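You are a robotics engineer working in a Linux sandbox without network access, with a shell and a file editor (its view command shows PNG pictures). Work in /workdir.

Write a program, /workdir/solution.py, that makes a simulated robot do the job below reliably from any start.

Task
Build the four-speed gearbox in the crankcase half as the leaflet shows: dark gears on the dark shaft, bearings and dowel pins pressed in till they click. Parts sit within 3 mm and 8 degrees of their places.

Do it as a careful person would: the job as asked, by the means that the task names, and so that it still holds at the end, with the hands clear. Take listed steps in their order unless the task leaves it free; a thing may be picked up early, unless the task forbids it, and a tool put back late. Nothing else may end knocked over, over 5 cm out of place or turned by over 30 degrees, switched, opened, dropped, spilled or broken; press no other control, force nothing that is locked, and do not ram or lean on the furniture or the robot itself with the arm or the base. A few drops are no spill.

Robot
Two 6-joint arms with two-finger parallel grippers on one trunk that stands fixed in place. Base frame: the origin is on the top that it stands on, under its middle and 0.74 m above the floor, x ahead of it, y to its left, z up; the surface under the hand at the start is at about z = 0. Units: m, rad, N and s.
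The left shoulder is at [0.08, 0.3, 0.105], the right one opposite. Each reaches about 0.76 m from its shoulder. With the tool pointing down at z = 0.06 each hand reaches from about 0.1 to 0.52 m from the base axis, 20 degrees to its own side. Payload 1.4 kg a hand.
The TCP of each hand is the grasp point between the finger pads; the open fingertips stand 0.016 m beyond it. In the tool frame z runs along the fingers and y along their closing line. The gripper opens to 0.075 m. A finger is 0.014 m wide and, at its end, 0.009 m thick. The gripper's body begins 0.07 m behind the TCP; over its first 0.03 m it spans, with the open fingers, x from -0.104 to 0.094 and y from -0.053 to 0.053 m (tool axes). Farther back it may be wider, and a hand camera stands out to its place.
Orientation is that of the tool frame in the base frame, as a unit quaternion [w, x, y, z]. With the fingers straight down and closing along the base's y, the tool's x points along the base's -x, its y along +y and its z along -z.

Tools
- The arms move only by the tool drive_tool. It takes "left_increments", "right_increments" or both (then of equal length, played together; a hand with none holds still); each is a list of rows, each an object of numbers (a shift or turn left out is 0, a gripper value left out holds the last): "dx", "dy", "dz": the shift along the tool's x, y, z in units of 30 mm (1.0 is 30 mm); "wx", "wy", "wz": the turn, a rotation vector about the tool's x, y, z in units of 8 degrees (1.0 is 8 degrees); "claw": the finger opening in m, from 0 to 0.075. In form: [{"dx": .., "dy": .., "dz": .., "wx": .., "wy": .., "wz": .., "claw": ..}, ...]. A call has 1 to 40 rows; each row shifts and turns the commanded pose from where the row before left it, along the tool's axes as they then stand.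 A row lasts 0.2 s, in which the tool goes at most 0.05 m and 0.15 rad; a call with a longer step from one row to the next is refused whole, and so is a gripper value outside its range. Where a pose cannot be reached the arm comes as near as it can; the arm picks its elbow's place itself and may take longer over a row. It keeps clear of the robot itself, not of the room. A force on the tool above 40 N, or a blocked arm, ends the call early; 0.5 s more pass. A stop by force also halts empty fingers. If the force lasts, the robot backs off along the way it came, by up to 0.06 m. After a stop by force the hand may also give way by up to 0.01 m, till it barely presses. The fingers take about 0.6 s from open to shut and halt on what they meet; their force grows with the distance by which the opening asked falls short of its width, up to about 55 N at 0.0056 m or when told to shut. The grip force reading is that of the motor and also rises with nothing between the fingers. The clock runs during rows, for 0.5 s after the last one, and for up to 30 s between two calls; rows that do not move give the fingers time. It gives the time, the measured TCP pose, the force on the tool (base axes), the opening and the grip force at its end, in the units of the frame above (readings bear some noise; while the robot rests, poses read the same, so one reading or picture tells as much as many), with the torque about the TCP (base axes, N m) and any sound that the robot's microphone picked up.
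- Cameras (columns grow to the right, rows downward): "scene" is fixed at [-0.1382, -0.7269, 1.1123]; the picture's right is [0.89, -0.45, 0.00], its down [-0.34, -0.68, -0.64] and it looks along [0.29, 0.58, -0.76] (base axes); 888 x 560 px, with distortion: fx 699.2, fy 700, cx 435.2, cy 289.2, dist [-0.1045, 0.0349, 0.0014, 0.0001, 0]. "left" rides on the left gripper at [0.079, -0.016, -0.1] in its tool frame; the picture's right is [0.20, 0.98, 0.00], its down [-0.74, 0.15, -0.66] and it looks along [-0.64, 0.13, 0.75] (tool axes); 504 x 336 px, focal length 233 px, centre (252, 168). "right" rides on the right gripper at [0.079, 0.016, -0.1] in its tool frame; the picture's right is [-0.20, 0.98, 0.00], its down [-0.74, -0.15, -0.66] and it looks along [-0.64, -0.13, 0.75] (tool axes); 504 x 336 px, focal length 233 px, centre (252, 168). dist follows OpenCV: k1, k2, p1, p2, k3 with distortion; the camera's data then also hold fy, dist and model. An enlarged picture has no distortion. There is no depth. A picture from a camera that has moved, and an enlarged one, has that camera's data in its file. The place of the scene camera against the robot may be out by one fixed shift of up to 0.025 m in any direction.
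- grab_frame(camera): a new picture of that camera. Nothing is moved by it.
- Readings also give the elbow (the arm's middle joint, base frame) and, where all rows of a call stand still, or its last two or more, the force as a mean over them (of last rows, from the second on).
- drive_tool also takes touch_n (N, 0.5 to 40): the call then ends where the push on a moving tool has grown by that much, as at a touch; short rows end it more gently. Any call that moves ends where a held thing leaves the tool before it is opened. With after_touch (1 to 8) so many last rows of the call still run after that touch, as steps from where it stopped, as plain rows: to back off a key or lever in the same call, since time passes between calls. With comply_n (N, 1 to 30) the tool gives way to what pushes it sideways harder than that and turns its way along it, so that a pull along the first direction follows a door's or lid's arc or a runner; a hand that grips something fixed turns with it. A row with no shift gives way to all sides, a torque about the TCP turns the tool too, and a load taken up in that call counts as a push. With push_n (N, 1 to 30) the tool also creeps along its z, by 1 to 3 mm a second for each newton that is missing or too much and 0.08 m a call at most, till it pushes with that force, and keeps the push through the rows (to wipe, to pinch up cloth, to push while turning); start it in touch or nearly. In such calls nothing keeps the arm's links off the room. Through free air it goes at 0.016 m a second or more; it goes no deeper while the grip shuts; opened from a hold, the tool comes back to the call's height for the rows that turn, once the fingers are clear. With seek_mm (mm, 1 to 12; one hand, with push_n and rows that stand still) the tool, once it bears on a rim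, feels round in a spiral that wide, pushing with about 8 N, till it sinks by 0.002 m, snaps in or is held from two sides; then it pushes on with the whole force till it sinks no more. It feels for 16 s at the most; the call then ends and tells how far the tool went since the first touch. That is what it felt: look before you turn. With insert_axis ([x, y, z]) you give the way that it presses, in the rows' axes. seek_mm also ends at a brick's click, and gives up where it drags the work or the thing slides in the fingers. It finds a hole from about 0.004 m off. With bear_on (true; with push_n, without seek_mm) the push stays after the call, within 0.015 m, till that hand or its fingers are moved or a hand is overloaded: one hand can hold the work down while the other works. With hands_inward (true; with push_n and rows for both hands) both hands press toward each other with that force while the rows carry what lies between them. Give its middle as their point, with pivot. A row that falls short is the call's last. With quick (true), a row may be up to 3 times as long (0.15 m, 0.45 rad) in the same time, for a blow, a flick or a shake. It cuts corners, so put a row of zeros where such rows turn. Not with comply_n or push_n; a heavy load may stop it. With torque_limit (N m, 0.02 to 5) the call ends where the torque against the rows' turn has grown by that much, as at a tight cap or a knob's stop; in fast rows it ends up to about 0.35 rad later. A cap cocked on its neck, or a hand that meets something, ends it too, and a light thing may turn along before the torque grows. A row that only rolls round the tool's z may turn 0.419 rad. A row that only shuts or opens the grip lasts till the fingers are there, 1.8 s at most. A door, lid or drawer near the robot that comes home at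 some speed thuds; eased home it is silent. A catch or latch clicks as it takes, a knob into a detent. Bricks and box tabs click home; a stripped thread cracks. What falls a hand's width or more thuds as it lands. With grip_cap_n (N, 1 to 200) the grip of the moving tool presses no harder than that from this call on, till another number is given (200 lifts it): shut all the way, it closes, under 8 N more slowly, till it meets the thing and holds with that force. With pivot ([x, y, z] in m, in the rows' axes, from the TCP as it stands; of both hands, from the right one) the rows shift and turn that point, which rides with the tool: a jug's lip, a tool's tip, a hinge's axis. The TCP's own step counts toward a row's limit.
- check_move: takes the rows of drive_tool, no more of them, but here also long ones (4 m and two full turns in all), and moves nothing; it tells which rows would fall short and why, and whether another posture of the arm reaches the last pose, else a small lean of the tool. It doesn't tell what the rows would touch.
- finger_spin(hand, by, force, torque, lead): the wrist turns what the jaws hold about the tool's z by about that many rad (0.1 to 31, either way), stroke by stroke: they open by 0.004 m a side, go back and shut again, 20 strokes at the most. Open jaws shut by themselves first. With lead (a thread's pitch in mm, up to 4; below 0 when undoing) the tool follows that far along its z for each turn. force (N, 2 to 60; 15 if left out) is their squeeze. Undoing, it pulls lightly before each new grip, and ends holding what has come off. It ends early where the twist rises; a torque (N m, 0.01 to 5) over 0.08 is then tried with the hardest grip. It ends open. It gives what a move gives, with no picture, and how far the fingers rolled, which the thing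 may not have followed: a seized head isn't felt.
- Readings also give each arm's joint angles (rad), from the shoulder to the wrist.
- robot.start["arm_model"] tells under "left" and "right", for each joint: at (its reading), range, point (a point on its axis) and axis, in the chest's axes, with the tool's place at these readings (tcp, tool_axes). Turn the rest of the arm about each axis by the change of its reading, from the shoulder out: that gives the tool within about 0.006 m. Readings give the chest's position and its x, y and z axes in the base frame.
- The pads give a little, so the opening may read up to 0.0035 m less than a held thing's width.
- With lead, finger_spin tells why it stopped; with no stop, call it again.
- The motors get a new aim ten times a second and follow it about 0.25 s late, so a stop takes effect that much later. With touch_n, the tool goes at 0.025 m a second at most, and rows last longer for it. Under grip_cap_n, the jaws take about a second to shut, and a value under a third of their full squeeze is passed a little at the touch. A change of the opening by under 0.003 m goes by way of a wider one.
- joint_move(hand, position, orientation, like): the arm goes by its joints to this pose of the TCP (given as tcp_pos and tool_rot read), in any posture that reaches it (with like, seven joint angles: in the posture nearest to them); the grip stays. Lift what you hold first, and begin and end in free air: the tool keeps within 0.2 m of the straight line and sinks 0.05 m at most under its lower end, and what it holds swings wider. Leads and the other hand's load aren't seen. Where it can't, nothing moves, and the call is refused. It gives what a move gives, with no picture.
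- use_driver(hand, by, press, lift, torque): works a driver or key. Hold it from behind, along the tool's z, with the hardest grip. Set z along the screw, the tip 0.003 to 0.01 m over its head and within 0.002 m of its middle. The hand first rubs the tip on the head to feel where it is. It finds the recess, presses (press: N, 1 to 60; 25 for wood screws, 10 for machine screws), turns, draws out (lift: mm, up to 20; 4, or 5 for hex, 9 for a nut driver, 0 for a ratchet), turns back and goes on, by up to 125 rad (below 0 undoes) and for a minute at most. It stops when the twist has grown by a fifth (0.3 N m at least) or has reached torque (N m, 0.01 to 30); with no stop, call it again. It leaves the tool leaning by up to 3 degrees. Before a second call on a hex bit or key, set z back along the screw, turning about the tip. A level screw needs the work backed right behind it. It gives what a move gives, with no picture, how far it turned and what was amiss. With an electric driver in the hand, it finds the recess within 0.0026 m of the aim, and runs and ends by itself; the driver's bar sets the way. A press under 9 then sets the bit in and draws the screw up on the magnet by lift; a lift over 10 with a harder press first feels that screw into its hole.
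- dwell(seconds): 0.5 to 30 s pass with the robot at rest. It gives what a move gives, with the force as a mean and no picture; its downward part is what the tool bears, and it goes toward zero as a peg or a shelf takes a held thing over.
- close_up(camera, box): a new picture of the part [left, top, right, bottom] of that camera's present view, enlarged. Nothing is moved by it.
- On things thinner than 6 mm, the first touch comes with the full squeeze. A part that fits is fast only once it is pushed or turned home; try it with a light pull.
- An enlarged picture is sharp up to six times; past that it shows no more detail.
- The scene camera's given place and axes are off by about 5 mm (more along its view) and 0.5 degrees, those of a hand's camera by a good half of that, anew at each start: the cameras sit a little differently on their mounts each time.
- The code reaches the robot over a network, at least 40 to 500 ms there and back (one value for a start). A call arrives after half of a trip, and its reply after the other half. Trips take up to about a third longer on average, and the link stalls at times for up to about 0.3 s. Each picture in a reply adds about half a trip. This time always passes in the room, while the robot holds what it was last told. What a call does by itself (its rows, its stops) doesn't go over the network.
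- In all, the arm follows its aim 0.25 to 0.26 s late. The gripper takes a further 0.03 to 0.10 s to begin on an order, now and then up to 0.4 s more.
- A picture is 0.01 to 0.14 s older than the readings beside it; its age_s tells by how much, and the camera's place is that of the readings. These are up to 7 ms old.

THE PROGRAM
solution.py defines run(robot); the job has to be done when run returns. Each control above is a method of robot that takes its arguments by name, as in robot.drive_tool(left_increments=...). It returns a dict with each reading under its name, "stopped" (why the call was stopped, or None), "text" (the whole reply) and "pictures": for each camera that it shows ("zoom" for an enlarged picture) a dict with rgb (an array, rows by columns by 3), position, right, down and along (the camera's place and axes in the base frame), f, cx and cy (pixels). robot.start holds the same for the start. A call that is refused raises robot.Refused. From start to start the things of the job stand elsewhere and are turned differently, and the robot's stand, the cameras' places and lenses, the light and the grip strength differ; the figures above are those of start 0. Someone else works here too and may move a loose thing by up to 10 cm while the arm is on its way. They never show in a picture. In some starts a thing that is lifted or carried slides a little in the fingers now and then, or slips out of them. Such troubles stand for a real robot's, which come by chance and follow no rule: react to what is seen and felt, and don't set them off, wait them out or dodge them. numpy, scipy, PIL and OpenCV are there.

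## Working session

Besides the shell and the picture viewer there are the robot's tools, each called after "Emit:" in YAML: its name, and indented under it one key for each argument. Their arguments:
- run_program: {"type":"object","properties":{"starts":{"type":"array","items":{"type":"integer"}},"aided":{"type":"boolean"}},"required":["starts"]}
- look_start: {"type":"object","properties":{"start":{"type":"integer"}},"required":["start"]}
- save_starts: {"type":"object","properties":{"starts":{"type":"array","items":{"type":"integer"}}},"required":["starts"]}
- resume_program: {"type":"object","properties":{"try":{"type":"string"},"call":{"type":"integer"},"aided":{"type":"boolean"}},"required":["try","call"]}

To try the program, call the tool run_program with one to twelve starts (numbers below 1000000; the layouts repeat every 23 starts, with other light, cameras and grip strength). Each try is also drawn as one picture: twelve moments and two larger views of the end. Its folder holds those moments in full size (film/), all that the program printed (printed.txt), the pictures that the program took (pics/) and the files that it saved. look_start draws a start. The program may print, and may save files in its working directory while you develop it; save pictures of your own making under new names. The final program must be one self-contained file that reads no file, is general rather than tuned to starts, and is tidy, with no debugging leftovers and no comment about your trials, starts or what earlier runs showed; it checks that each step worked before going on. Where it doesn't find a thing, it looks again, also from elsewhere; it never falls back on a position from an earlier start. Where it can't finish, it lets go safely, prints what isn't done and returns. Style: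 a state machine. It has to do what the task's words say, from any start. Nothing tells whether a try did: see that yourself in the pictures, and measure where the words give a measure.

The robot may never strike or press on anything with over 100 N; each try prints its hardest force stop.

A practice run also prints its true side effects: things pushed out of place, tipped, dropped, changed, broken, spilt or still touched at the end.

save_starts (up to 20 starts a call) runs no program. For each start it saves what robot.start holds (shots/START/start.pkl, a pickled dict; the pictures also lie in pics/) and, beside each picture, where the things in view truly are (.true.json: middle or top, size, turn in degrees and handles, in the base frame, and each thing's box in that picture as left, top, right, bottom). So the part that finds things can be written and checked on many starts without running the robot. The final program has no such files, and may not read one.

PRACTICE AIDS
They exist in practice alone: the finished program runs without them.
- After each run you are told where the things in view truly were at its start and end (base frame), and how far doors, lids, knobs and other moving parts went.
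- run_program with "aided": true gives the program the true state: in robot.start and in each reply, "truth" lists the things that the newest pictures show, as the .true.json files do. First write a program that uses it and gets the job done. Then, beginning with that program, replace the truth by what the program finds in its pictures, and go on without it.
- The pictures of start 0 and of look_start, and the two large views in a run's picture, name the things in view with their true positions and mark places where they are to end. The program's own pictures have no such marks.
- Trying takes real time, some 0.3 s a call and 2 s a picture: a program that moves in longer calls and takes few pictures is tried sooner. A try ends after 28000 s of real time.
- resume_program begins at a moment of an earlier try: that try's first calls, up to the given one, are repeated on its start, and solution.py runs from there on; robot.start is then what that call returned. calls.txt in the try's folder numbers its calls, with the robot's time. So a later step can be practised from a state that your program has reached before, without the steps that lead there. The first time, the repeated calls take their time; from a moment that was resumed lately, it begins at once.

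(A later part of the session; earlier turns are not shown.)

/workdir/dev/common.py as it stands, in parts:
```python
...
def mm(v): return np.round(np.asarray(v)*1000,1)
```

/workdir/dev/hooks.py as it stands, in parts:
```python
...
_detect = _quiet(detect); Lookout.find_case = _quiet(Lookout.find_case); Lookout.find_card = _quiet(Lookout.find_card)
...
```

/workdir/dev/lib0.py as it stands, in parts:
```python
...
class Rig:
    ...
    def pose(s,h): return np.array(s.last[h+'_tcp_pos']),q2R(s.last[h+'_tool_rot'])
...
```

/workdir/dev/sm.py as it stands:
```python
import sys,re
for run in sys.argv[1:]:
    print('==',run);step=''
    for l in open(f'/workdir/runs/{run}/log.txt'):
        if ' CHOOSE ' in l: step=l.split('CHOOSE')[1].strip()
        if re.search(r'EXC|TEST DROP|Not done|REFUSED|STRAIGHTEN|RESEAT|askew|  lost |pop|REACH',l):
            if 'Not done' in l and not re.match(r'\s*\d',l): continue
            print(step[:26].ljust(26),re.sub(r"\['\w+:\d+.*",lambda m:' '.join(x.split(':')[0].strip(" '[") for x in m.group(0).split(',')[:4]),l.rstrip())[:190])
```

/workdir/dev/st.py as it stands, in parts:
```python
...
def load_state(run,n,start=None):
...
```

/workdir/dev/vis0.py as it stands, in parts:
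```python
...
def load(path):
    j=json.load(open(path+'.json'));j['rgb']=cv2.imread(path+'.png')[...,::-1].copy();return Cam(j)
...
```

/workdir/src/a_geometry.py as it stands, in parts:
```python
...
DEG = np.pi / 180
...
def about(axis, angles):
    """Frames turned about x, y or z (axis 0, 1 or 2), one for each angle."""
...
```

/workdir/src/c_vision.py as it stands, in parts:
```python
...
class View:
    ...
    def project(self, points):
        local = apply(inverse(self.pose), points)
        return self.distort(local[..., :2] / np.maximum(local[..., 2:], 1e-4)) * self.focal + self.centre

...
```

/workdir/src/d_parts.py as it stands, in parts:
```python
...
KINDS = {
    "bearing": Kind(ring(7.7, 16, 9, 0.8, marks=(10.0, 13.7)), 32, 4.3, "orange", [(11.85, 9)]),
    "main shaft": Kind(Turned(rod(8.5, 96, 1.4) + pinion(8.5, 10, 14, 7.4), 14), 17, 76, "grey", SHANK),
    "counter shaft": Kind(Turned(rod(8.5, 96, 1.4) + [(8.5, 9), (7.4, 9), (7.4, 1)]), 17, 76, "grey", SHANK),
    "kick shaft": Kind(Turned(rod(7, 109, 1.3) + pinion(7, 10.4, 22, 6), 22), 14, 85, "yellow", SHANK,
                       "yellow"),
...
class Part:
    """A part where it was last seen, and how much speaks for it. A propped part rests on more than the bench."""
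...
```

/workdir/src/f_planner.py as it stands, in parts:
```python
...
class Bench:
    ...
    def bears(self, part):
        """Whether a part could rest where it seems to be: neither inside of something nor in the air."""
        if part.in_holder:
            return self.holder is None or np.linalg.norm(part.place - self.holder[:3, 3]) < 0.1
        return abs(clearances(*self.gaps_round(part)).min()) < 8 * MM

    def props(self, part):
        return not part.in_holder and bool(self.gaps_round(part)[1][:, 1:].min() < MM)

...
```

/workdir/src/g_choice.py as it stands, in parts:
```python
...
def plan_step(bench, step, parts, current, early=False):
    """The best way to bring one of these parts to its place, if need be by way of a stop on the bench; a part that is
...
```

```bash
cd /workdir && awk '$1>=628' runs/024_start77/log.txt | grep -v "fit Case\|^ *[0-9]* *[0-9.]* *$" | grep -v "detect [0-9]* 1 [0-9]*s $" | cut -c1-210 | head -70; echo; awk '$1>=270' runs/024_start81/log.txt | grep -v "fit Case\|^ *[0-9]* *[0-9.]* *$" | cut -c1-210 | head -70
```

```text
 629 1433.7   fit dowel pin q0.58 n103 d [-0.4 -0.2  0.9] [1.5 2.  0.3] at [ 321.8 -223.1   41.9] z [2.4 0.8]
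 629 1433.7 CHOOSE ('dowel pin', 'far pin')
 629 1433.7   plan right relay [244.   -7.4   0. ] True cost 23.2 tilt 47.0 spin -0.0 from [ 279.2 -355.1] 
 629 1433.7 APPROACH 
 632 1453.0   fit dowel pin q0.71 n108 d [-2.6 -0.   2.1] [0.1 1.2 7.8] at [ 276.6 -355.1    2.1] z [1.2 0. ]
 633 1453.0 GRASP 
 635 1455.6   centre True 1 [-1.  -0.3] h 1.8
 637 1457.0   fit dowel pin q0.73 n107 d [-2.1  1.   1.4] [-0.1  0.2 14.6] at [ 279.6 -354.6    1.4] z [0.1 0.1]
 638 1458.4   EXC Interrupted('something holds the hand back') ['grasp:2279', 'centre:2712', 'centre:1007', 'nudge:2721', 'nudge:989', 'follow:2739', 'follow:965', 'check_free:976']
 638 1458.4 RECOVER 
 642 1462.9 CHOOSE ('dowel pin', 'far pin')
 642 1462.9   plan left  cost inf tilt -46.0 spin -180.0 from [ 285.9 -355.2] 
 642 1462.9 CHOOSE ('dowel pin', 'far pin')
 642 1462.9   plan left  cost inf tilt -46.0 spin -180.0 from [ 285.9 -355.2] 
 642 1462.9 CHOOSE ('dowel pin', 'far pin')
 642 1462.9 SEARCH 
 649 1491.3   detect 645 1 54s dowel pin [ 278. -354.] 28; dowel pin LYING PROPPED [ 339. -317.] 22
 655 1517.8   detect 651 1 60s dowel pin PROPPED [ 280. -355.] 25; dowel pin LYING PROPPED [ 398. -387.] 19
 662 1546.2   detect 657 1 64s dowel pin [ 279. -352.] 18
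 669 1575.1   detect 664 1 50s dowel pin [ 278. -355.] 30
 669 1575.1   lost dowel pin []
 669 1575.1   case [ 351.7 -313.4    0. ] card [ 526.  -304.7    0. ] missing []
 669 1575.1    dowel pin [ 278. -355.] 30
 669 1575.1 CHOOSE ('dowel pin', 'far pin')
 669 1575.1   plan right relay [244.   -7.4   0. ] True cost 17.2 tilt 47.0 spin -0.0 from [ 277.9 -354.8] 
 669 1575.1 APPROACH 
 672 1618.7   fit dowel pin q0.71 n108 d [-1.4  0.2  2. ] [-0.1  1.1 12.4] at [ 276.6 -354.6    2. ] z [1.1 0.1]
 673 1618.7 GRASP 
 674 1620.4   centre True 0 [-1.5 -0.3] h -1.2
 676 1621.6   fit dowel pin q0.40 n107 d [ 0.3 -0.5  2.2] [-0.2  0.1  0.1] at [ 281.7 -355.6    2.2] z [0.1 0.2]
 677 1623.0   EXC Interrupted('something holds the hand back') ['grasp:2279', 'centre:2712', 'centre:1007', 'nudge:2721', 'nudge:989', 'follow:2739', 'follow:965', 'check_free:976']
 677 1623.0 RECOVER 
 681 1627.5 CHOOSE ('dowel pin', 'far pin')
 681 1627.5   plan left  cost inf tilt -46.0 spin -180.0 from [ 291.5 -356.6] 
 681 1627.5 CHOOSE ('dowel pin', 'far pin')
 681 1627.5   plan left  cost inf tilt -46.0 spin -180.0 from [ 291.5 -356.6] 
 681 1627.5 CHOOSE ('dowel pin', 'far pin')
 681 1627.5 SEARCH 
 689 1656.5   detect 684 1 73s dowel pin [ 278. -354.] 28; dowel pin LYING PROPPED [ 333. -318.] 25
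 695 1687.2   detect 691 1 58s dowel pin [ 277. -357.] 30; dowel pin LYING PROPPED [ 393. -384.] 17
 702 1718.2   detect 697 1 54s dowel pin [ 278. -351.] 23
 711 1745.3   detect 704 1 59s dowel pin [ 278. -354.] 30
 717 1776.6   detect 713 1 50s dowel pin [ 279. -356.] 26; dowel pin PROPPED [ 386. -388.] 23
 725 1807.0   lost dowel pin []
 725 1807.0   case [ 351.7 -313.4    0. ] card [ 526.  -304.7    0. ] missing []
 725 1807.0    dowel pin [ 278. -354.] 30
 725 1807.0 CHOOSE ('dowel pin', 'far pin')
 725 1807.0   plan right relay [244.   -7.4   0. ] True cost 17.2 tilt 47.0 spin -0.0 from [ 278.2 -354.5] 
 725 1807.0 APPROACH 
 728 1853.7   fit dowel pin q0.69 n108 d [-1.2 -0.8  1.9] [ 0.9 -0.  21.2] at [ 277.  -355.2    1.9] z [0.9 0.1]
 729 1853.7 GRASP 
 731 1856.3   centre True 1 [-0.8  1.3] h -0.9
 733 1857.5   fit dowel pin q0.73 n105 d [-2.  -0.   1.1] [  0.2   0.2 -91.9] at [ 279.6 -355.7    1.1] z [0.2 0.1]
 734 1858.9   EXC Interrupted('something holds the hand back') ['grasp:2279', 'centre:2712', 'centre:1007', 'nudge:2721', 'nudge:989', 'follow:2739', 'follow:965', 'check_free:976']
 734 1858.9 RECOVER 
 738 1863.4 CHOOSE ('dowel pin', 'far pin')
 738 1863.4   plan left  cost inf tilt -46.0 spin -180.0 from [ 284.2 -356.2] 
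 738 1863.4 CHOOSE ('dowel pin', 'far pin')
 738 1863.4   plan left  cost inf tilt -46.0 spin -180.0 from [ 284.2 -356.2] 
 738 1863.4 CHOOSE ('dowel pin', 'far pin')
 738 1863.4   plan left  cost inf tilt -46.0 spin -180.0 from [ 284.2 -356.2] 
 738 1863.4 RETIRE 
 739 1891.0 Not done: dowel pin (far pin) is not in place.
 739 1891.0 calib left [ 0.7 -4.5 -2.1 -0.1  0.3  0.7] [ 4.6 17.  12.1 13.7  9.2  8.6] [0. 0. 0. 0. 0. 0. 0. 0. 0. 0. 0. 0. 0.] [0. 0. 0.] [0. 0. 0.]
 739 1891.0 calib right [-0.3 -7.9  1.3 -4.1 -1.7 -1. ] [ 2.4 15.1 16.  15.8 10.3  9.2] [-0.8  0.6 -0.3  1.8 -2.7 -0.5 -0.2  0.4  0.1  0.2 -0.5 -0.   0.9] [ -2.6 -15.8  -1.7] [-0.2 -0.6 -0.3]

 272  729.7   fit white bright gear q0.72 n296 d [-0.2  0.2  0.2] [-0.1 -0.1 -0.1] at [389.4  78.9 143.5] z [-0.2 -0.1]
 272  729.7   fit counter shaft q0.81 n109 d [-0.1 -0.1 -0.1] [ 0.5  0.1 -5.5] at [371.6  93.7  25.9] z [ 0.6 -0.4]
 272  729.7   fit counter shaft q0.03 n110 d [ 0.  0. -0.] [ 1.1 -1.6  0.8] at [371.7  93.9  26. ] z [0.3 3.1]
 272  729.7   fit counter shaft q0.09 n110 d [-0.   0.  -0.1] [ 1.3 -1.4 -7.7] at [371.7  93.9  25.9] z [1.4 1.3]
 274  734.8   hold [ 1.3  0.1 19.7] [-14.3   0. ] w 58.2 short 26.1 spin -47.7
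 274  734.8 ALIGN 
 274  734.8   centre True 0 [1.4 0.3] h 0.9
 277  738.2   centre True 2 [0.2 0.5] h 0.6
 277  738.2 ENTER 
 278  740.4   lower [-0.2 -0.1 -5.3] aim -7.0 F [-0.8  0.9 -1.6]
 278  740.4   height 81.7
 278  740.4 INSERT 
 279  742.0   contact line miss [ 0.1 -0.4  1. ] F [ 2.  -2.  -0.8]
 280  745.0   contact line miss [ 0.  -0.7  1.4] F [-0.8 -0.2 -1.5]
 280  745.0   height 27.5
 280  745.0 RELEASE 
 283  750.6 CHECK 
 285  750.6   fit white bright gear q0.76 n250 d [-0.2  0.   1.7] [-0.2 -0.  -0. ] at [371.4  93.9  36.7] z [0.  0.2]
 285  750.6 CHOOSE ('kick shaft', 'kick')
 285  750.6   plan left  cost 4.5 tilt -10.0 spin 36.0 from [ 98.7 -17.8] 
 285  750.6 APPROACH 
 288  763.4   fit kick shaft q0.79 n281 d [-0.7 -0.1 -0.2] [-0.7  1.1  0.2] at [ 98.  -17.9  -0.2] z [0.7 1. ]
 289  763.4 GRASP 
 290  766.1   centre True 0 [ 1.1 -1.3] h -1.8
 292  767.9   fit kick shaft q0.82 n281 d [-1.2 -0.9 -0. ] [-0.3  0.5 -0.1] at [ 97.9 -16.7  -0. ] z [0.4 0.5]
 294  771.1   centre True 2 [ 0.5 -0.5] h -0.4
 296  774.0   EXC Interrupted('the part has slipped out') ['grasp:2286', 'rise:1887', 'follow:2739', 'follow:961', 'command:945', 'send:1864']
 296  774.0 RECOVER 
 297  775.0     . drive l 1  p [ 86.5 -17.9 133.5] F [-0.2 -0.3 -0.4] w 0.2 35.2 stopped in row 1 (left hand): the held thing left the tool; the commanded pose is now the measured one {'stopped in row 1 (left h
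 297  775.0     TEXT ['stopped in row 1 (left hand): the held thing left the tool; the commanded pose is now the measured one']
 300  779.4 SEARCH 
 303  795.5   detect 303 1 161s 
 306  830.7   detect 306 1 190s 
 308  869.7   detect 308 1 172s 
 312  914.5   detect 312 1 53s 
 313  914.5   detect 313 1 38s 
 314  914.5   detect 314 1 58s 
 315  914.5   detect 315 1 43s 
 316  914.5   detect 316 1 25s 
 317  914.5   detect 317 1 36s 
 320 1006.6   detect 320 1 32s 
 321 1006.6   detect 321 1 26s 
 322 1006.6   detect 322 1 29s 
 323 1006.6   detect 323 1 22s 
 324 1006.6   detect 324 1 19s 
 325 1006.6   detect 325 1 34s 
 328 1094.8   detect 328 1 14s 
 329 1094.8   detect 329 1 9s 
 330 1094.8   detect 330 1 15s 
 331 1094.8   detect 331 1 15s 
 332 1094.8   detect 332 1 18s 
 333 1094.8   detect 333 1 11s 
 337 1166.4   detect 337 1 6s 
 340 1179.3   detect 340 1 5s 
 342 1186.8   detect 342 1 36s 
 345 1221.8   detect 345 1 38s 
 347 1255.2   detect 347 1 9s 
 349 1264.9   detect 349 1 7s 
 351 1274.7   detect 351 1 13s 
 353 1285.1   detect 353 1 6s 
 356 1297.7   detect 356 1 9s 
 358 1308.3   detect 358 1 14s 
 361 1326.7   detect 361 1 10s 
 363 1337.4   detect 363 1 89s 
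 366 1378.3   detect 366 1 101s 
 368 1412.3   detect 368 1 8s 
 371 1428.7   detect 371 1 13s 
 373 1441.1   detect 373 1 18s 
 375 1455.5   detect 375 1 11s 
 378 1472.1   detect 378 1 17s 
```

View /workdir/runs/024_start81/film.png

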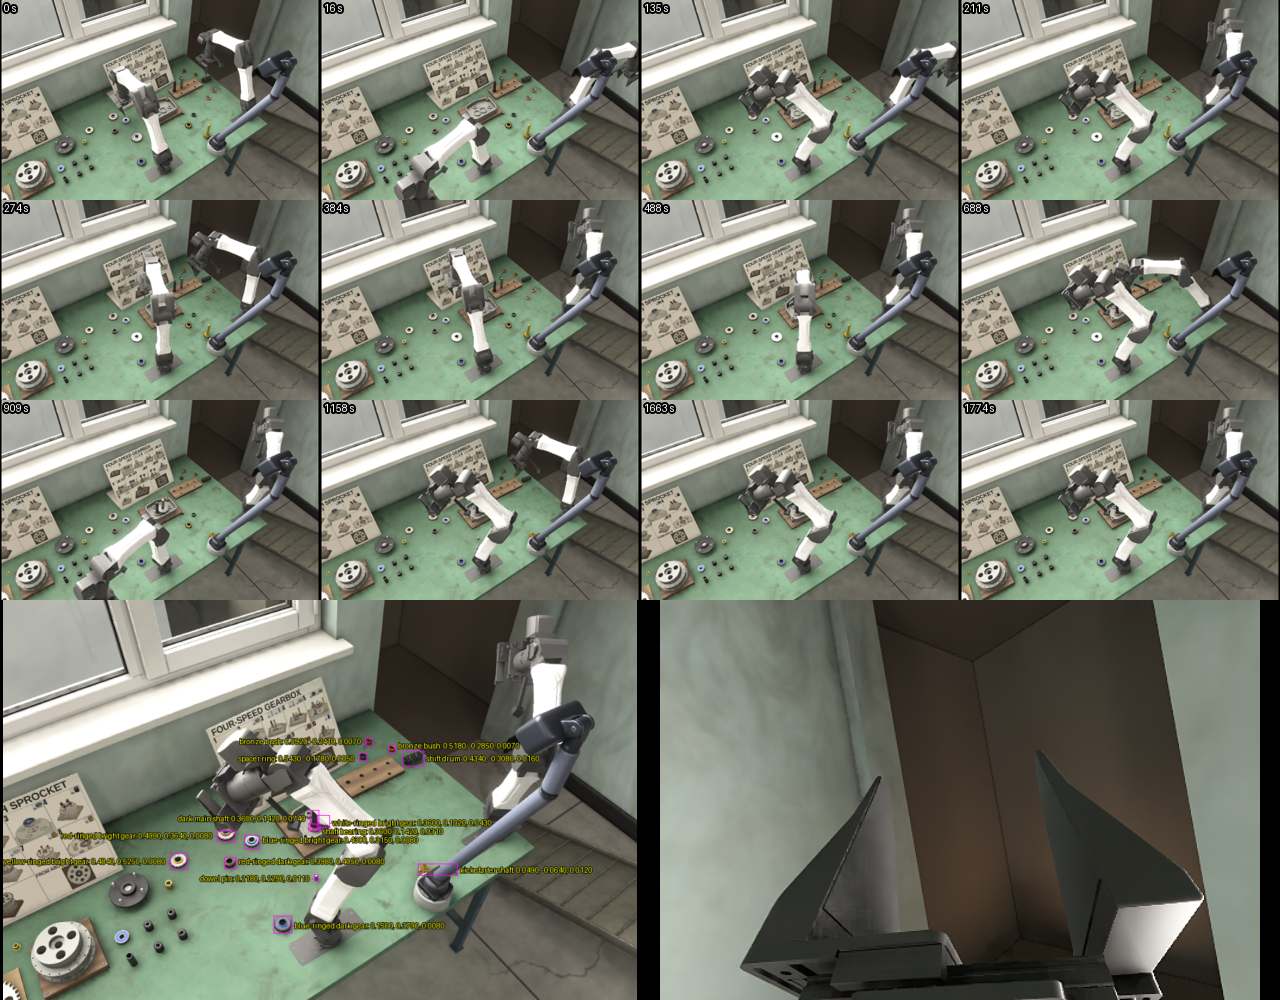

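View /workdir/runs/024_start56/film.png

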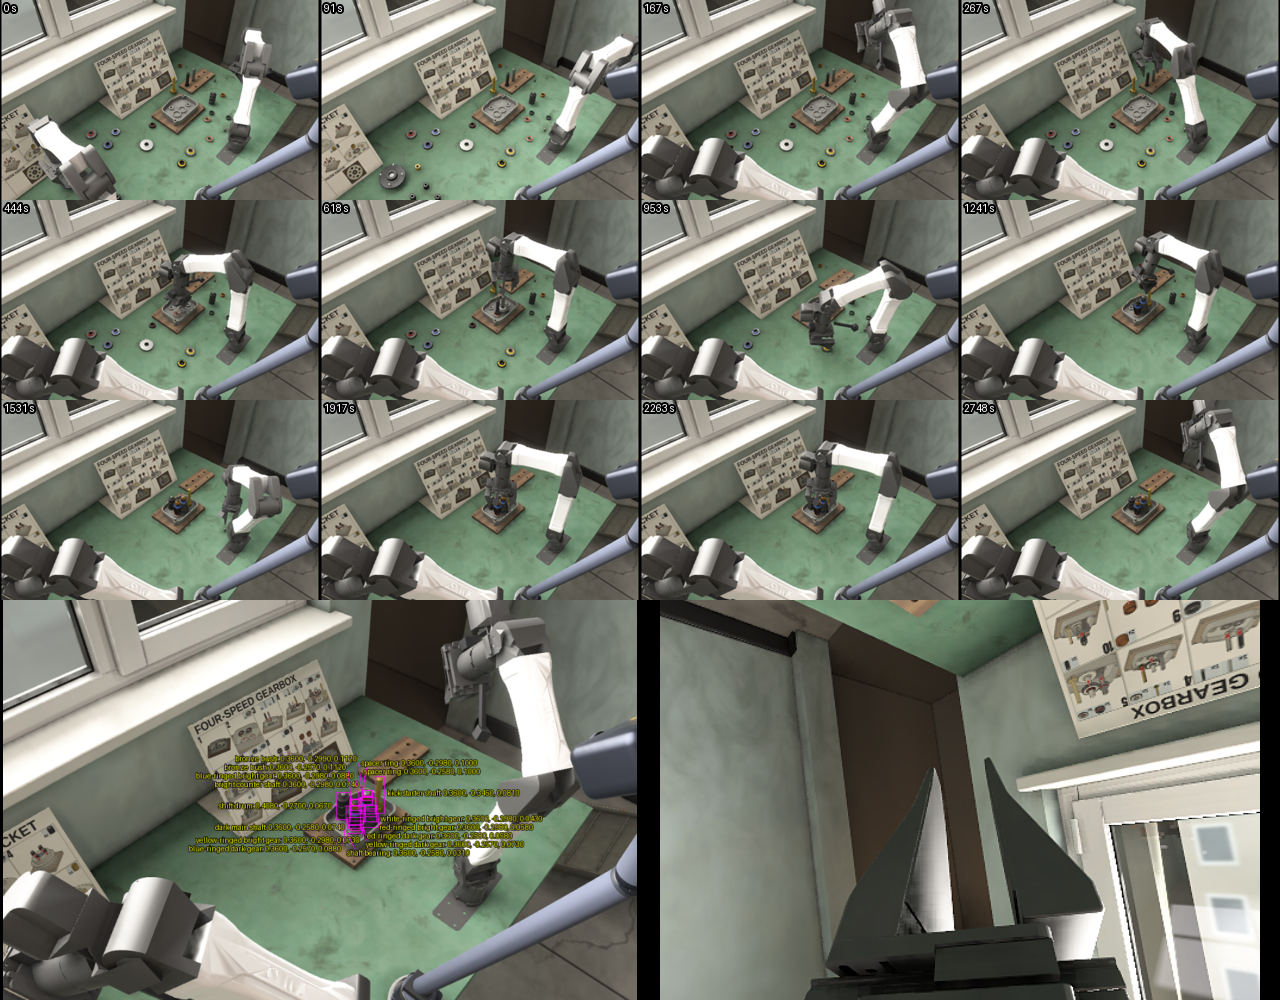

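View /workdir/runs/024_start77/film.png

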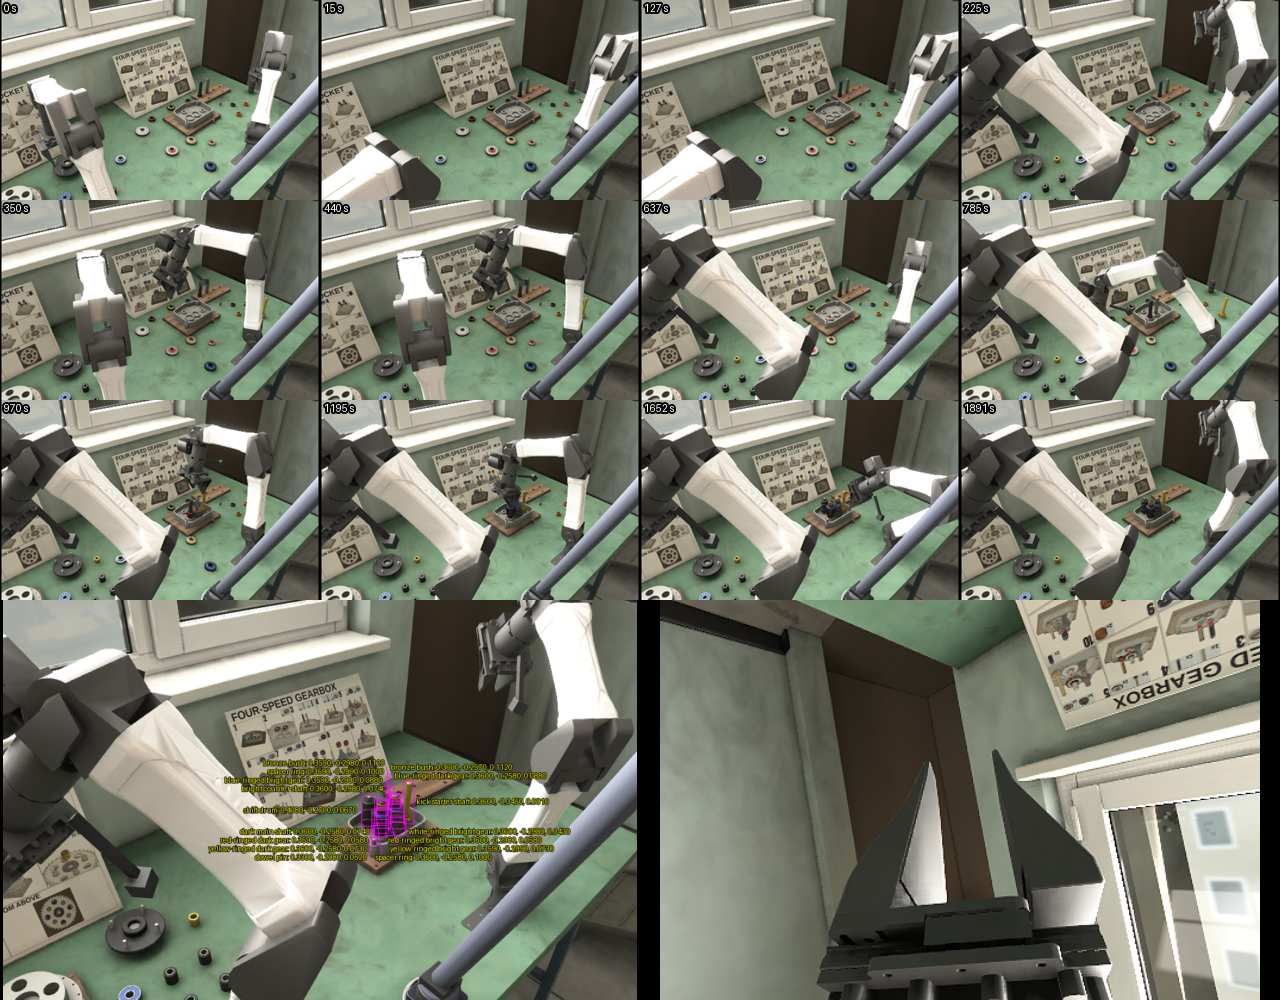

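```bash
cd /workdir/dev && cat > s81.py <<'EOF'
from st import *
run='024_start81'
job=load_state(run,5)
mid=np.array([0.061,-0.073,0.012]);ax=np.array([np.cos(-16*DEG),np.sin(-16*DEG),0])
pts=mid+np.outer([-0.05,0,0.05],ax)
lens=job.hands[0].lens
for f in sorted(glob.glob(f'/workdir/runs/{run}/ov/*_detect.pkl')):
    c=int(f.split('/')[-1][:4])
    if c<300: continue
    p,lo,hi,names,lost,loose,built,truth,tool=pickle.load(open(f,'rb'))
    if tool is None: continue
    if not(lo[0]<mid[0]<hi[0] and lo[1]<mid[1]<hi[1]): continue
    lens.pose=p
    print(c,'eye',mm(p[:3,3]).round(),'mid',mm((lo+hi)/2)[:2].round(),lens.project(pts).round().tolist())
print(job.bench.case[:3,3])
for yaw in(-16,164):
    fr=about(2,yaw*DEG)@KINDS['kick shaft'].lying;part=Part('kick shaft',fr);part.frame=pose((mid-part.place)*[1,1,0])@fr
    job.bench.loose=[q for q in job.bench.loose if q.name!='kick shaft']+[part]
    print(yaw,job.bench.bears(part),job.bench.props(part))
    pl=plan_step(job.bench,job.step,[part],None);print(pl.hand.name,pl.cost,pl.stop is not None)
EOF
timeout 200 python3 s81.py; cd ..; for r in $(ls runs | grep "02[0-4]_"); do python3 dev/sm.py $r | grep "held thing left\|slipped out" | sed "s/^/$r /" | cut -c1-42; done | awk '{ $1=""; print }' | sed 's/, .*//' | sort | uniq -c | sort -rn; grep -l "dowel" /dev/null; for r in $(ls runs | grep "0[12][0-9]_"); do [ -f runs/$r/log.txt ] && python3 dev/sm.py $r 2>/dev/null | grep "dowel.*\(held thing left\|slipped out\)" | sed "s/^/$r /" | cut -c1-70; done
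```

```text
303 eye [ 56. 188. 256.] mid [ 96. -22.] [[169.0, 172.0], [201.0, 186.0], [230.0, 198.0]]
306 eye [-22. 141. 258.] mid [ 96. -22.] [[164.0, 141.0], [189.0, 167.0], [211.0, 189.0]]
308 eye [236. 143. 255.] mid [ 96. -22.] [[204.0, 205.0], [233.0, 199.0], [264.0, 192.0]]
366 eye [ 190. -256.  257.] mid [ 158. -131.] [[435.0, 185.0], [395.0, 177.0], [354.0, 170.0]]
385 eye [-30. 100. 257.] mid [138. -31.] [[150.0, 104.0], [171.0, 140.0], [187.0, 169.0]]
400 eye [ 168. -217.  257.] mid [ 98. -91.] [[354.0, 184.0], [322.0, 168.0], [289.0, 151.0]]
[0.37 0.09 0.  ]
-16 True False
right 4.623593120903701 False
164 True False
left inf False
      5  ('bearing'
      3  ('yellow dark gear'
      3  ('yellow bright gear'
      3  ('spacer ring'
      2  ('shift drum'
      2  ('red bright gear'
      2  ('kick shaft'
      2  ('counter shaft'
      2  ('blue dark gear'
      1  ('white bright gear'
      1  ('dowel pin'
      1  ('bronze bush'
      1  ('blue bright gear'
024_start56 ('dowel pin', 'far pin')    800 1542.9   EXC Interrupted('Traceback (most recent call last):
  File "/workdir/dev/sm.py", line 4, in <module>
    for l in open(f'/workdir/runs/{run}/log.txt'):
             ~~~~^^^^^^^^^^^^^^^^^^^^^^^^^^^^^^^^
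FileNotFoundError: [Errno 2] No such file or directory: '/workdir/runs/021_start0/log.txt'
Traceback (most recent call last):
  File "/workdir/dev/sm.py", line 4, in <module>
    for l in open(f'/workdir/runs/{run}/log.txt'):
             ~~~~^^^^^^^^^^^^^^^^^^^^^^^^^^^^^^^^
FileNotFoundError: [Errno 2] No such file or directory: '/workdir/runs/021_start5/log.txt'
```

```bash
cd /workdir && awk '$1>=800 && $1<=985' runs/024_start56/log.txt | grep detect | cut -c1-100 | awk '{printf "%s:%s ", $4,$6}'; cd dev; python3 - <<'EOF'
from st import *
for f in sorted(glob.glob('/workdir/runs/024_start56/ov/*_detect.pkl')):
    c=int(f.split('/')[-1][:4])
    if c<800: continue
    p,lo,hi,names,lost,loose,built,truth,tool=pickle.load(open(f,'rb'))
    print(c,'H' if tool is not None else 'S',mm((lo+hi)/2)[:2].round().astype(int),end='; ')
print(lost)
EOF
```

```text
806:45s 810:36s 813:33s 816:68s 821:71s 827:69s 835:62s 840:53s 844:47s 848:68s 853:85s 859:57s 863:37s 867:43s 872:43s 876:47s 881:52s 887:59s 894:28s 896:48s 901:43s 906:37s 909:43s 915:40s 920:8s 921:7s 922:8s 923:7s 924:7s 925:7s 928:7s 929:7s 930:9s 931:8s 932:7s 933:9s 936:10s 937:8s 938:9s 939:7s 940:8s 941:16s 946:5s 948:9s 951:5s 953:12s 956:2s 958:6s 960:5s 962:27s 966:5s 968:7s 970:6s 972:34s 978:38s 806 H [ 237 -457]; 810 H [ 237 -457]; 813 H [ 237 -457]; 816 H [ 373 -316]; 821 H [ 373 -316]; 827 H [ 373 -316]; 835 H [ 400 -393]; 840 H [ 400 -393]; 844 H [ 400 -393]; 848 H [ 373 -316]; 853 H [ 373 -316]; 859 H [ 373 -316]; 863 H [ 350 -272]; 867 H [ 350 -272]; 872 H [ 350 -272]; 876 H [ 373 -316]; 881 H [ 373 -316]; 887 H [ 373 -316]; 894 H [ 365 -295]; 896 H [ 365 -295]; 901 H [ 365 -295]; 906 H [ 373 -316]; 909 H [ 373 -316]; 915 H [ 373 -316]; 920 S [ 208 -641]; 921 S [ 208 -323]; 922 S [208  -3]; 923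 S [ 508 -641]; 924 S [ 508 -323]; 925 S [508  -3]; 928 S [ 208 -641]; 929 S [ 208 -323]; 930 S [208  -3]; 931 S [ 508 -641]; 932 S [ 508 -323]; 933 S [508  -3]; 936 S [ 208 -641]; 937 S [ 208 -323]; 938 S [208  -3]; 939 S [ 508 -641]; 940 S [ 508 -323]; 941 S [508  -3]; 946 H [ 198 -604]; 948 H [ 118 -364]; 951 H [ 118 -226]; 953 H [78 34]; 956 H [ 118 -286]; 958 H [ 278 -584]; 960 H [ 278 -764]; 962 H [ 178 -364]; 966 H [  58 -226]; 968 H [  78 -424]; 970 H [ 578 -524]; 972 H [ 475 -376]; 978 H [ 475 -256]; {'dowel pin', 'yellow dark gear', 'yellow bright gear', 'blue dark gear'}
```

```bash
cd /workdir && awk '$1>=835' runs/024_start71/log.txt | grep -v "fit Case" | cut -c1-150 | head -60; grep -A32 "STRAIGHTEN" runs/023_start88/log.txt | grep "askew\|centre\|contact" | cut -c1-120
```

```text
 835 2048.1   lower [-0.2  0.7  2.1] aim 0.0 F [-1.5  0.1  0.3]
 836 2049.9     . drive r 4  p [ 414.3 -360.9   81.8] F [ 0.9 -0.5 10.8] w 0.0 38.1  {'heard': 'snap'}
 836 2049.9   bear 10 [ 0.9 -0.5 10.8] [ 428.8 -377.6   79.8] True
 840 2056.9 CHECK 
 842 2056.9   fit dowel pin q0.52 n107 d [-0.9  0.  -0.4] [3.3 4.  3.4] at [ 425.6 -378.7   40.6] z [ 5.2 -0.4]
 842 2056.9    
 842 2056.9 CHOOSE 
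 842 2056.9 INSPECT 
 845 2063.5   fit kick shaft q0.81 n267 d [0.8 0.3 0.1] [-0.4  0.  16.6] at [ 377.3 -357.3   26.1] z [0.3 0.1]
 845 2063.5   fit kick shaft q0.79 n267 d [0.2 0.2 0.7] [-0.5  0.  -0.1] at [ 376.7 -357.5   26.7] z [0.2 0.2]
 845 2063.5   fit kick shaft q0.79 n267 d [0.2 0.2 0.7] [ 1.7  3.3 -0.1] at [ 376.7 -357.5   26.7] z [0.2 0.2]
 845 2063.5   fit kick shaft q0.79 n267 d [0.2 0.2 0.7] [-0.7  2.  -0.1] at [ 376.7 -357.5   26.7] z [0.2 0.2]
 846 2063.5   fit bronze bush q0.87 n71 d [-0.2 -0.2  1.5] [ 0.1 -0.3 -0.7] at [ 377.  -270.4  106.5] z [ 0.  -0.3]
 847 2063.5   fit bronze bush q0.86 n110 d [ 0.8 -2.6  1.2] [ 0.2  0.  -0.3] at [ 377.7 -313.3  106.2] z [-0.2 -0.1]
 848 2063.5   fit shift drum q0.67 n119 d [ 0.4 -0.3  0.6] [-0.6 -0.4 -3.9] at [ 425.5 -283.    26.6] z [0.1 0.4]
 848 2063.5   fit shift drum q0.64 n121 d [ 0.  -0.   0.6] [-0.  -0.3 -1.9] at [ 425.1 -282.7   26.6] z [0.5 0.1]
 848 2063.5   fit shift drum q0.67 n119 d [ 0.1 -0.   0.6] [2.7 1.4 8.5] at [ 425.2 -282.7   26.6] z [0.4 0.1]
 848 2063.5   fit shift drum q0.05 n100 d [-0.   0.  -0.2] [ 0.9 -0.2 -0. ] at [ 425.1 -282.7   25.8] z [-2.3  2.9]
 848 2063.5   askew bronze bush [ 0.8 -2.6  0. ]
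 848 2063.5 STRAIGHTEN 
 851 2080.3   centre True 0 [ 1.  -0.4] h -0.6
 855 2086.4   contact line miss [ 1.5 -1.2  2.2] F [ 1.7 -1.5  2.4]
 858 2090.7   centre False 3 [ 0.8 -1.4] h 2.5
 860 2094.4 INSPECT 
 863 2099.6   fit kick shaft q0.80 n266 d [0.4 0.  0.5] [-0.2 -0.2  0. ] at [ 376.9 -357.6   26.5] z [ 0.2 -0. ]
 863 2099.6   fit kick shaft q0.79 n266 d [0.2 0.1 0.6] [-0.2  0.1 -0. ] at [ 376.7 -357.6   26.6] z [ 0.3 -0. ]
 863 2099.6   fit kick shaft q0.79 n266 d [0.2 0.1 0.6] [ 0.4 -0.3 -0. ] at [ 376.7 -357.6   26.6] z [ 0.3 -0. ]
 863 2099.6   fit kick shaft q0.79 n266 d [0.2 0.1 0.6] [ 1.4 -1.2 -0. ] at [ 376.7 -357.6   26.6] z [ 0.3 -0. ]
 864 2099.6   fit bronze bush q0.86 n104 d [-0.1 -0.2  1.3] [-0.3  0.1 -1. ] at [ 377.1 -270.3  106.3] z [-0.2  0.2]
 865 2099.6   fit bronze bush q0.85 n102 d [ 1.1 -1.5  1.2] [0.2 0.  0.5] at [ 378.  -312.1  106.2] z [-0.1 -0.1]
 866 2099.6   fit shift drum q0.69 n115 d [0.8 0.2 0.4] [-0.3 -0.6 -8. ] at [ 425.9 -282.6   26.4] z [-0.2 -0. ]
 866 2099.6   fit shift drum q0.68 n116 d [0.1 0.  0.6] [-0.3 -0.4  4.7] at [ 425.2 -282.7   26.6] z [0.2 0.1]
 866 2099.6   fit shift drum q0.08 n106 d [-0.  -0.  -0.1] [ -1.2   0.5 -12.1] at [ 425.1 -282.7   25.9] z [-2.3 -2.5]
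 866 2099.6   fit shift drum q0.67 n115 d [0.1 0.1 0.5] [-3.4  1.  -5.1] at [ 425.2 -282.7   26.5] z [0.2 0.1]
 866 2099.6   askew bronze bush [ 1.1 -1.5  0. ]
 866 2099.6 STRAIGHTEN 
 869 2116.9   centre True 0 [1.  0.3] h -1.4
 873 2123.0   contact line miss [ 1.8 -1.2  2.4] F [ 2.8 -0.9  2.8]
 876 2127.3   centre False 3 [ 1.6 -1. ] h 2.6
 878 2131.1 INSPECT 
 881 2137.1   fit kick shaft q0.79 n252 d [ 0.3 -0.1  0.6] [-0.3 -0.  -0.2] at [ 376.9 -357.7   26.6] z [ 0.1 -0.1]
 881 2137.1   fit kick shaft q0.79 n253 d [ 0.2 -0.   0.6] [-0.1 -0.   0.1] at [ 376.7 -357.6   26.6] z [ 0.2 -0.2]
 881 2137.1   fit kick shaft q0.79 n253 d [ 0.2 -0.   0.6] [-1.2  1.8  0.1] at [ 376.7 -357.6   26.6] z [ 0.2 -0.2]
 881 2137.1   fit kick shaft q0.79 n253 d [ 0.2 -0.   0.6] [-2.5 -1.6  0. ] at [ 376.7 -357.6   26.6] z [ 0.2 -0.2]
 882 2137.1   fit bronze bush q0.87 n108 d [ 0.  -0.2  1.2] [-0.1  0.2  5.3] at [ 377.2 -270.3  106.2] z [-0.   0.2]
 883 2137.1   fit bronze bush q0.86 n106 d [ 1.7 -1.3  1.5] [ 0.   0.3 -3.4] at [ 378.6 -312.   106.5] z [ 0.1 -0.3]
 884 2137.1   fit shift drum q0.66 n129 d [0.4 0.1 0.3] [  0.6   0.  -15.5] at [ 425.5 -282.6   26.3] z [ 0.5 -0.4]
 884 2137.1   fit shift drum q0.63 n130 d [0.  0.1 0.2] [ 0.1  0.1 -0. ] at [ 425.1 -282.7   26.2] z [ 0.9 -0.5]
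 884 2137.1   fit shift drum q0.63 n130 d [0.  0.1 0.2] [ 2.1  2.6 -0.6] at [ 425.1 -282.7   26.2] z [ 0.9 -0.5]
 884 2137.1   fit shift drum q0.64 n128 d [0.  0.  0.1] [1.3 5.5 4.9] at [ 425.1 -282.7   26.1] z [ 1.  -0.5]
 884 2137.1   askew bronze bush [ 1.7 -1.4  0. ]
 884 2137.1 STRAIGHTEN 
 889 2157.9   centre True 2 [0.1 1. ] h 0.3
 893 2164.1   contact line miss [1.9 0.2 1.5] F [1.5 0.5 2.8]
 896 2168.3   centre False 3 [1.3 0.4] h 1.7
 898 2172.1 INSPECT 
 901 2176.5   fit kick shaft q0.82 n267 d [0.6 0.2 0.2] [-0.   0.3  0.2] at [ 377.1 -357.5   26.2] z [0.2 0.1]
 901 2176.5   fit kick shaft q0.82 n267 d [0.2 0.1 0.6] [-0.4  0.  -0. ] at [ 376.7 -357.5   26.6] z [0.2 0.1]
 901 2176.5   fit kick shaft q0.82 n267 d [0.2 0.1 0.6] [-0.6  1.9 -0. ] at [ 376.7 -357.5   26.6] z [0.2 0.1]
 901 2176.5   fit kick shaft q0.82 n267 d [0.2 0.1 0.6] [ 1.4  1.9 -0. ] at [ 376.7 -357.5   26.6] z [0.2 0.1]
 864 1583.6   centre True 0 [ 0.8 -1. ] h -1.6
 868 1588.5   contact line miss [ 1.7 -2.4  7.2] F [ 0.4 -1.   8.6]
 871 1591.6   centre False 3 [2.7 1.1] h 7.2
 879 1597.5   askew bronze bush [-0.6 -3.9  0. ]
 882 1608.5   centre True 0 [0.9 1.2] h -2.1
 886 1613.0   contact line miss [ 0.3 -2.9 -0.1] F [ 1.1 -1.3  0.1]
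 889 1616.1   centre False 3 [1.  2.1] h -0.7
 898 1624.7   askew bronze bush [-0.6 -3.1  0. ]
 901 1637.7   centre True 0 [ 1.4 -0.8] h -0.5
 905 1641.8   contact line miss [ 0.2 -0.1  1.2] F [ 2.3 -2.1  2. ]
 905 1641.8   centre True 0 [ 0.2 -0. ] h 1.2
 914 1648.9   askew bronze bush [-1.  -1.9  0. ]
```

```bash
cd /workdir && for r in 024_start46 024_start71 024_start77 024_start105 024_start81; do echo == $r; awk '/CHOOSE .*bearing., .counter/{n++} n<2' runs/$r/log.txt | grep "SEARCH\|missing\|EXC\|detect" | cut -c1-150 | awk '/detect/{d=d" "$6; next} {if(d!="")print "   detects:" d; d=""; print}' | head -14; done
```

```text
== 024_start46
   5   11.1   case [375.1 118.    0. ] card [546.2 103.    0. ] missing ['bearing', 'main shaft', 'counter shaft', 'kick shaft', 'white bright gear', 
   5   11.1 SEARCH 
   detects: 130s 124s 109s 88s 84s 122s 175s 166s 164s 120s 146s 84s 71s 79s 86s 64s 77s 102s 74s 42s 64s 82s 64s 66s 58s 49s 58s 107s 82s 44s
  88  806.2   case [375.1 118.    0. ] card [546.2 103.    0. ] missing []
 130  912.5   EXC Unseen('the part between the fingers') ['grasp:2278']
== 024_start71
   5   10.7   case [ 376.9 -310.6    0. ] card [ 524.4 -243.5    0. ] missing ['bearing', 'main shaft', 'counter shaft', 'kick shaft', 'white bright g
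   5   10.7 SEARCH 
   detects: 100s 110s 101s 115s 89s 113s 25s 28s 30s 29s 24s 45s 17s 17s 12s 13s 20s 38s 18s 12s 5s 2s 9s 7s 6s 3s 2s 5s 9s 8s 5s 3s 2s 2s 8s 2s 5s
 164  553.4   case [ 376.9 -310.6    0. ] card [ 524.4 -243.5    0. ] missing []
 171  577.1 SEARCH 
   detects: 19s
 177  591.9   case [ 376.9 -310.6    0. ] card [ 524.4 -243.5    0. ] missing []
 225  719.5 SEARCH 
   detects: 55s 17s
 230  747.7   case [ 376.9 -310.6    0. ] card [ 524.4 -243.5    0. ] missing []
== 024_start77
   5   10.5   case [ 351.7 -313.4    0. ] card [ 526.  -304.7    0. ] missing ['bearing', 'main shaft', 'counter shaft', 'kick shaft', 'white bright g
   5   10.5 SEARCH 
   detects: 55s 104s 97s 108s 129s 114s 169s 149s 136s 127s 149s 115s 119s 75s 64s 65s 98s 112s 79s 33s 4s 8s 1s 2s 3s 3s 6s
  73  562.9   case [ 351.7 -313.4    0. ] card [ 526.  -304.7    0. ] missing []
 584 1370.6   EXC Interrupted('the shaft sticks') ['insert:2427']
 638 1458.4   EXC Interrupted('something holds the hand back') ['grasp:2279', 'centre:2712', 'centre:1007', 'nudge:2721', 'nudge:989', 'follow:2739', 
 642 1462.9 SEARCH 
   detects: 54s 60s 64s 50s
 669 1575.1   case [ 351.7 -313.4    0. ] card [ 526.  -304.7    0. ] missing []
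 677 1623.0   EXC Interrupted('something holds the hand back') ['grasp:2279', 'centre:2712', 'centre:1007', 'nudge:2721', 'nudge:989', 'follow:2739', 
 681 1627.5 SEARCH 
   detects: 73s 58s 54s 59s 50s 58s
 725 1807.0   case [ 351.7 -313.4    0. ] card [ 526.  -304.7    0. ] missing []
 734 1858.9   EXC Interrupted('something holds the hand back') ['grasp:2279', 'centre:2712', 'centre:1007', 'nudge:2721', 'nudge:989', 'follow:2739', 
== 024_start105
   5   10.4   case [ 371.6 -273.4    0. ] card [ 530.6 -184.9    0. ] missing ['bearing', 'main shaft', 'counter shaft', 'kick shaft', 'white bright g
   5   10.4 SEARCH 
   detects: 110s 117s 104s 130s 122s 112s 158s 117s 131s 123s 83s 182s 46s 54s 46s 62s 64s 104s 34s 53s 4s 2s 3s 8s 4s 2s 1s 2s 2s 1s 1s 1s 1s 1s 8s
  80  580.3   case [ 371.6 -273.4    0. ] card [ 530.6 -184.9    0. ] missing []
  87  622.2   EXC Unseen('the part between the fingers') ['grasp:2278']
 550 1412.1   EXC Interrupted('stopped in row 20 (right hand): the held thing left the tool; the commanded pose is now the measured one') ['carry:2354
 554 1416.7 SEARCH 
   detects: 8s
 556 1420.1   case [ 371.6 -273.4    0. ] card [ 530.6 -184.9    0. ] missing []
 585 1491.0   EXC Interrupted('the robot would be in its own way') ['approach:2265']
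 594 1523.9   EXC Interrupted('the robot would be in its own way') ['approach:2265']
== 024_start81
   5   10.9   case [371.7  93.9   0. ] card [534.4  83.7   0. ] missing ['bearing', 'main shaft', 'counter shaft', 'kick shaft', 'white bright gear', 
   5   10.9 SEARCH 
   detects: 89s 104s 92s 140s 83s 98s 79s 90s 83s 104s 48s 79s 8s 16s 10s 19s 7s 23s 13s 9s 8s 6s 2s 8s 6s 9s 7s 17s 7s 7s 16s 14s 10s
 101  410.6   case [371.7  93.9   0. ] card [534.4  83.7   0. ] missing []
 296  774.0   EXC Interrupted('the part has slipped out') ['grasp:2286', 'rise:1887', 'follow:2739', 'follow:961', 'command:945', 'send:1864']
 300  779.4 SEARCH 
   detects: 161s 190s 172s 53s 38s 58s 43s 25s 36s 32s 26s 29s 22s 19s 34s 14s 9s 15s 15s 18s 11s 6s 5s 36s 38s 9s 7s 13s 6s 9s 14s 10s 89s 101s 8s 13s 18s 11s 17s 12s 18s 80s 10s 8s 14s 16s 13s 93s 77s 12s 13s 9s 12s 7s
 415 1763.0   case [371.7  93.9   0. ] card [534.4  83.7   0. ] missing ['kick shaft']
```

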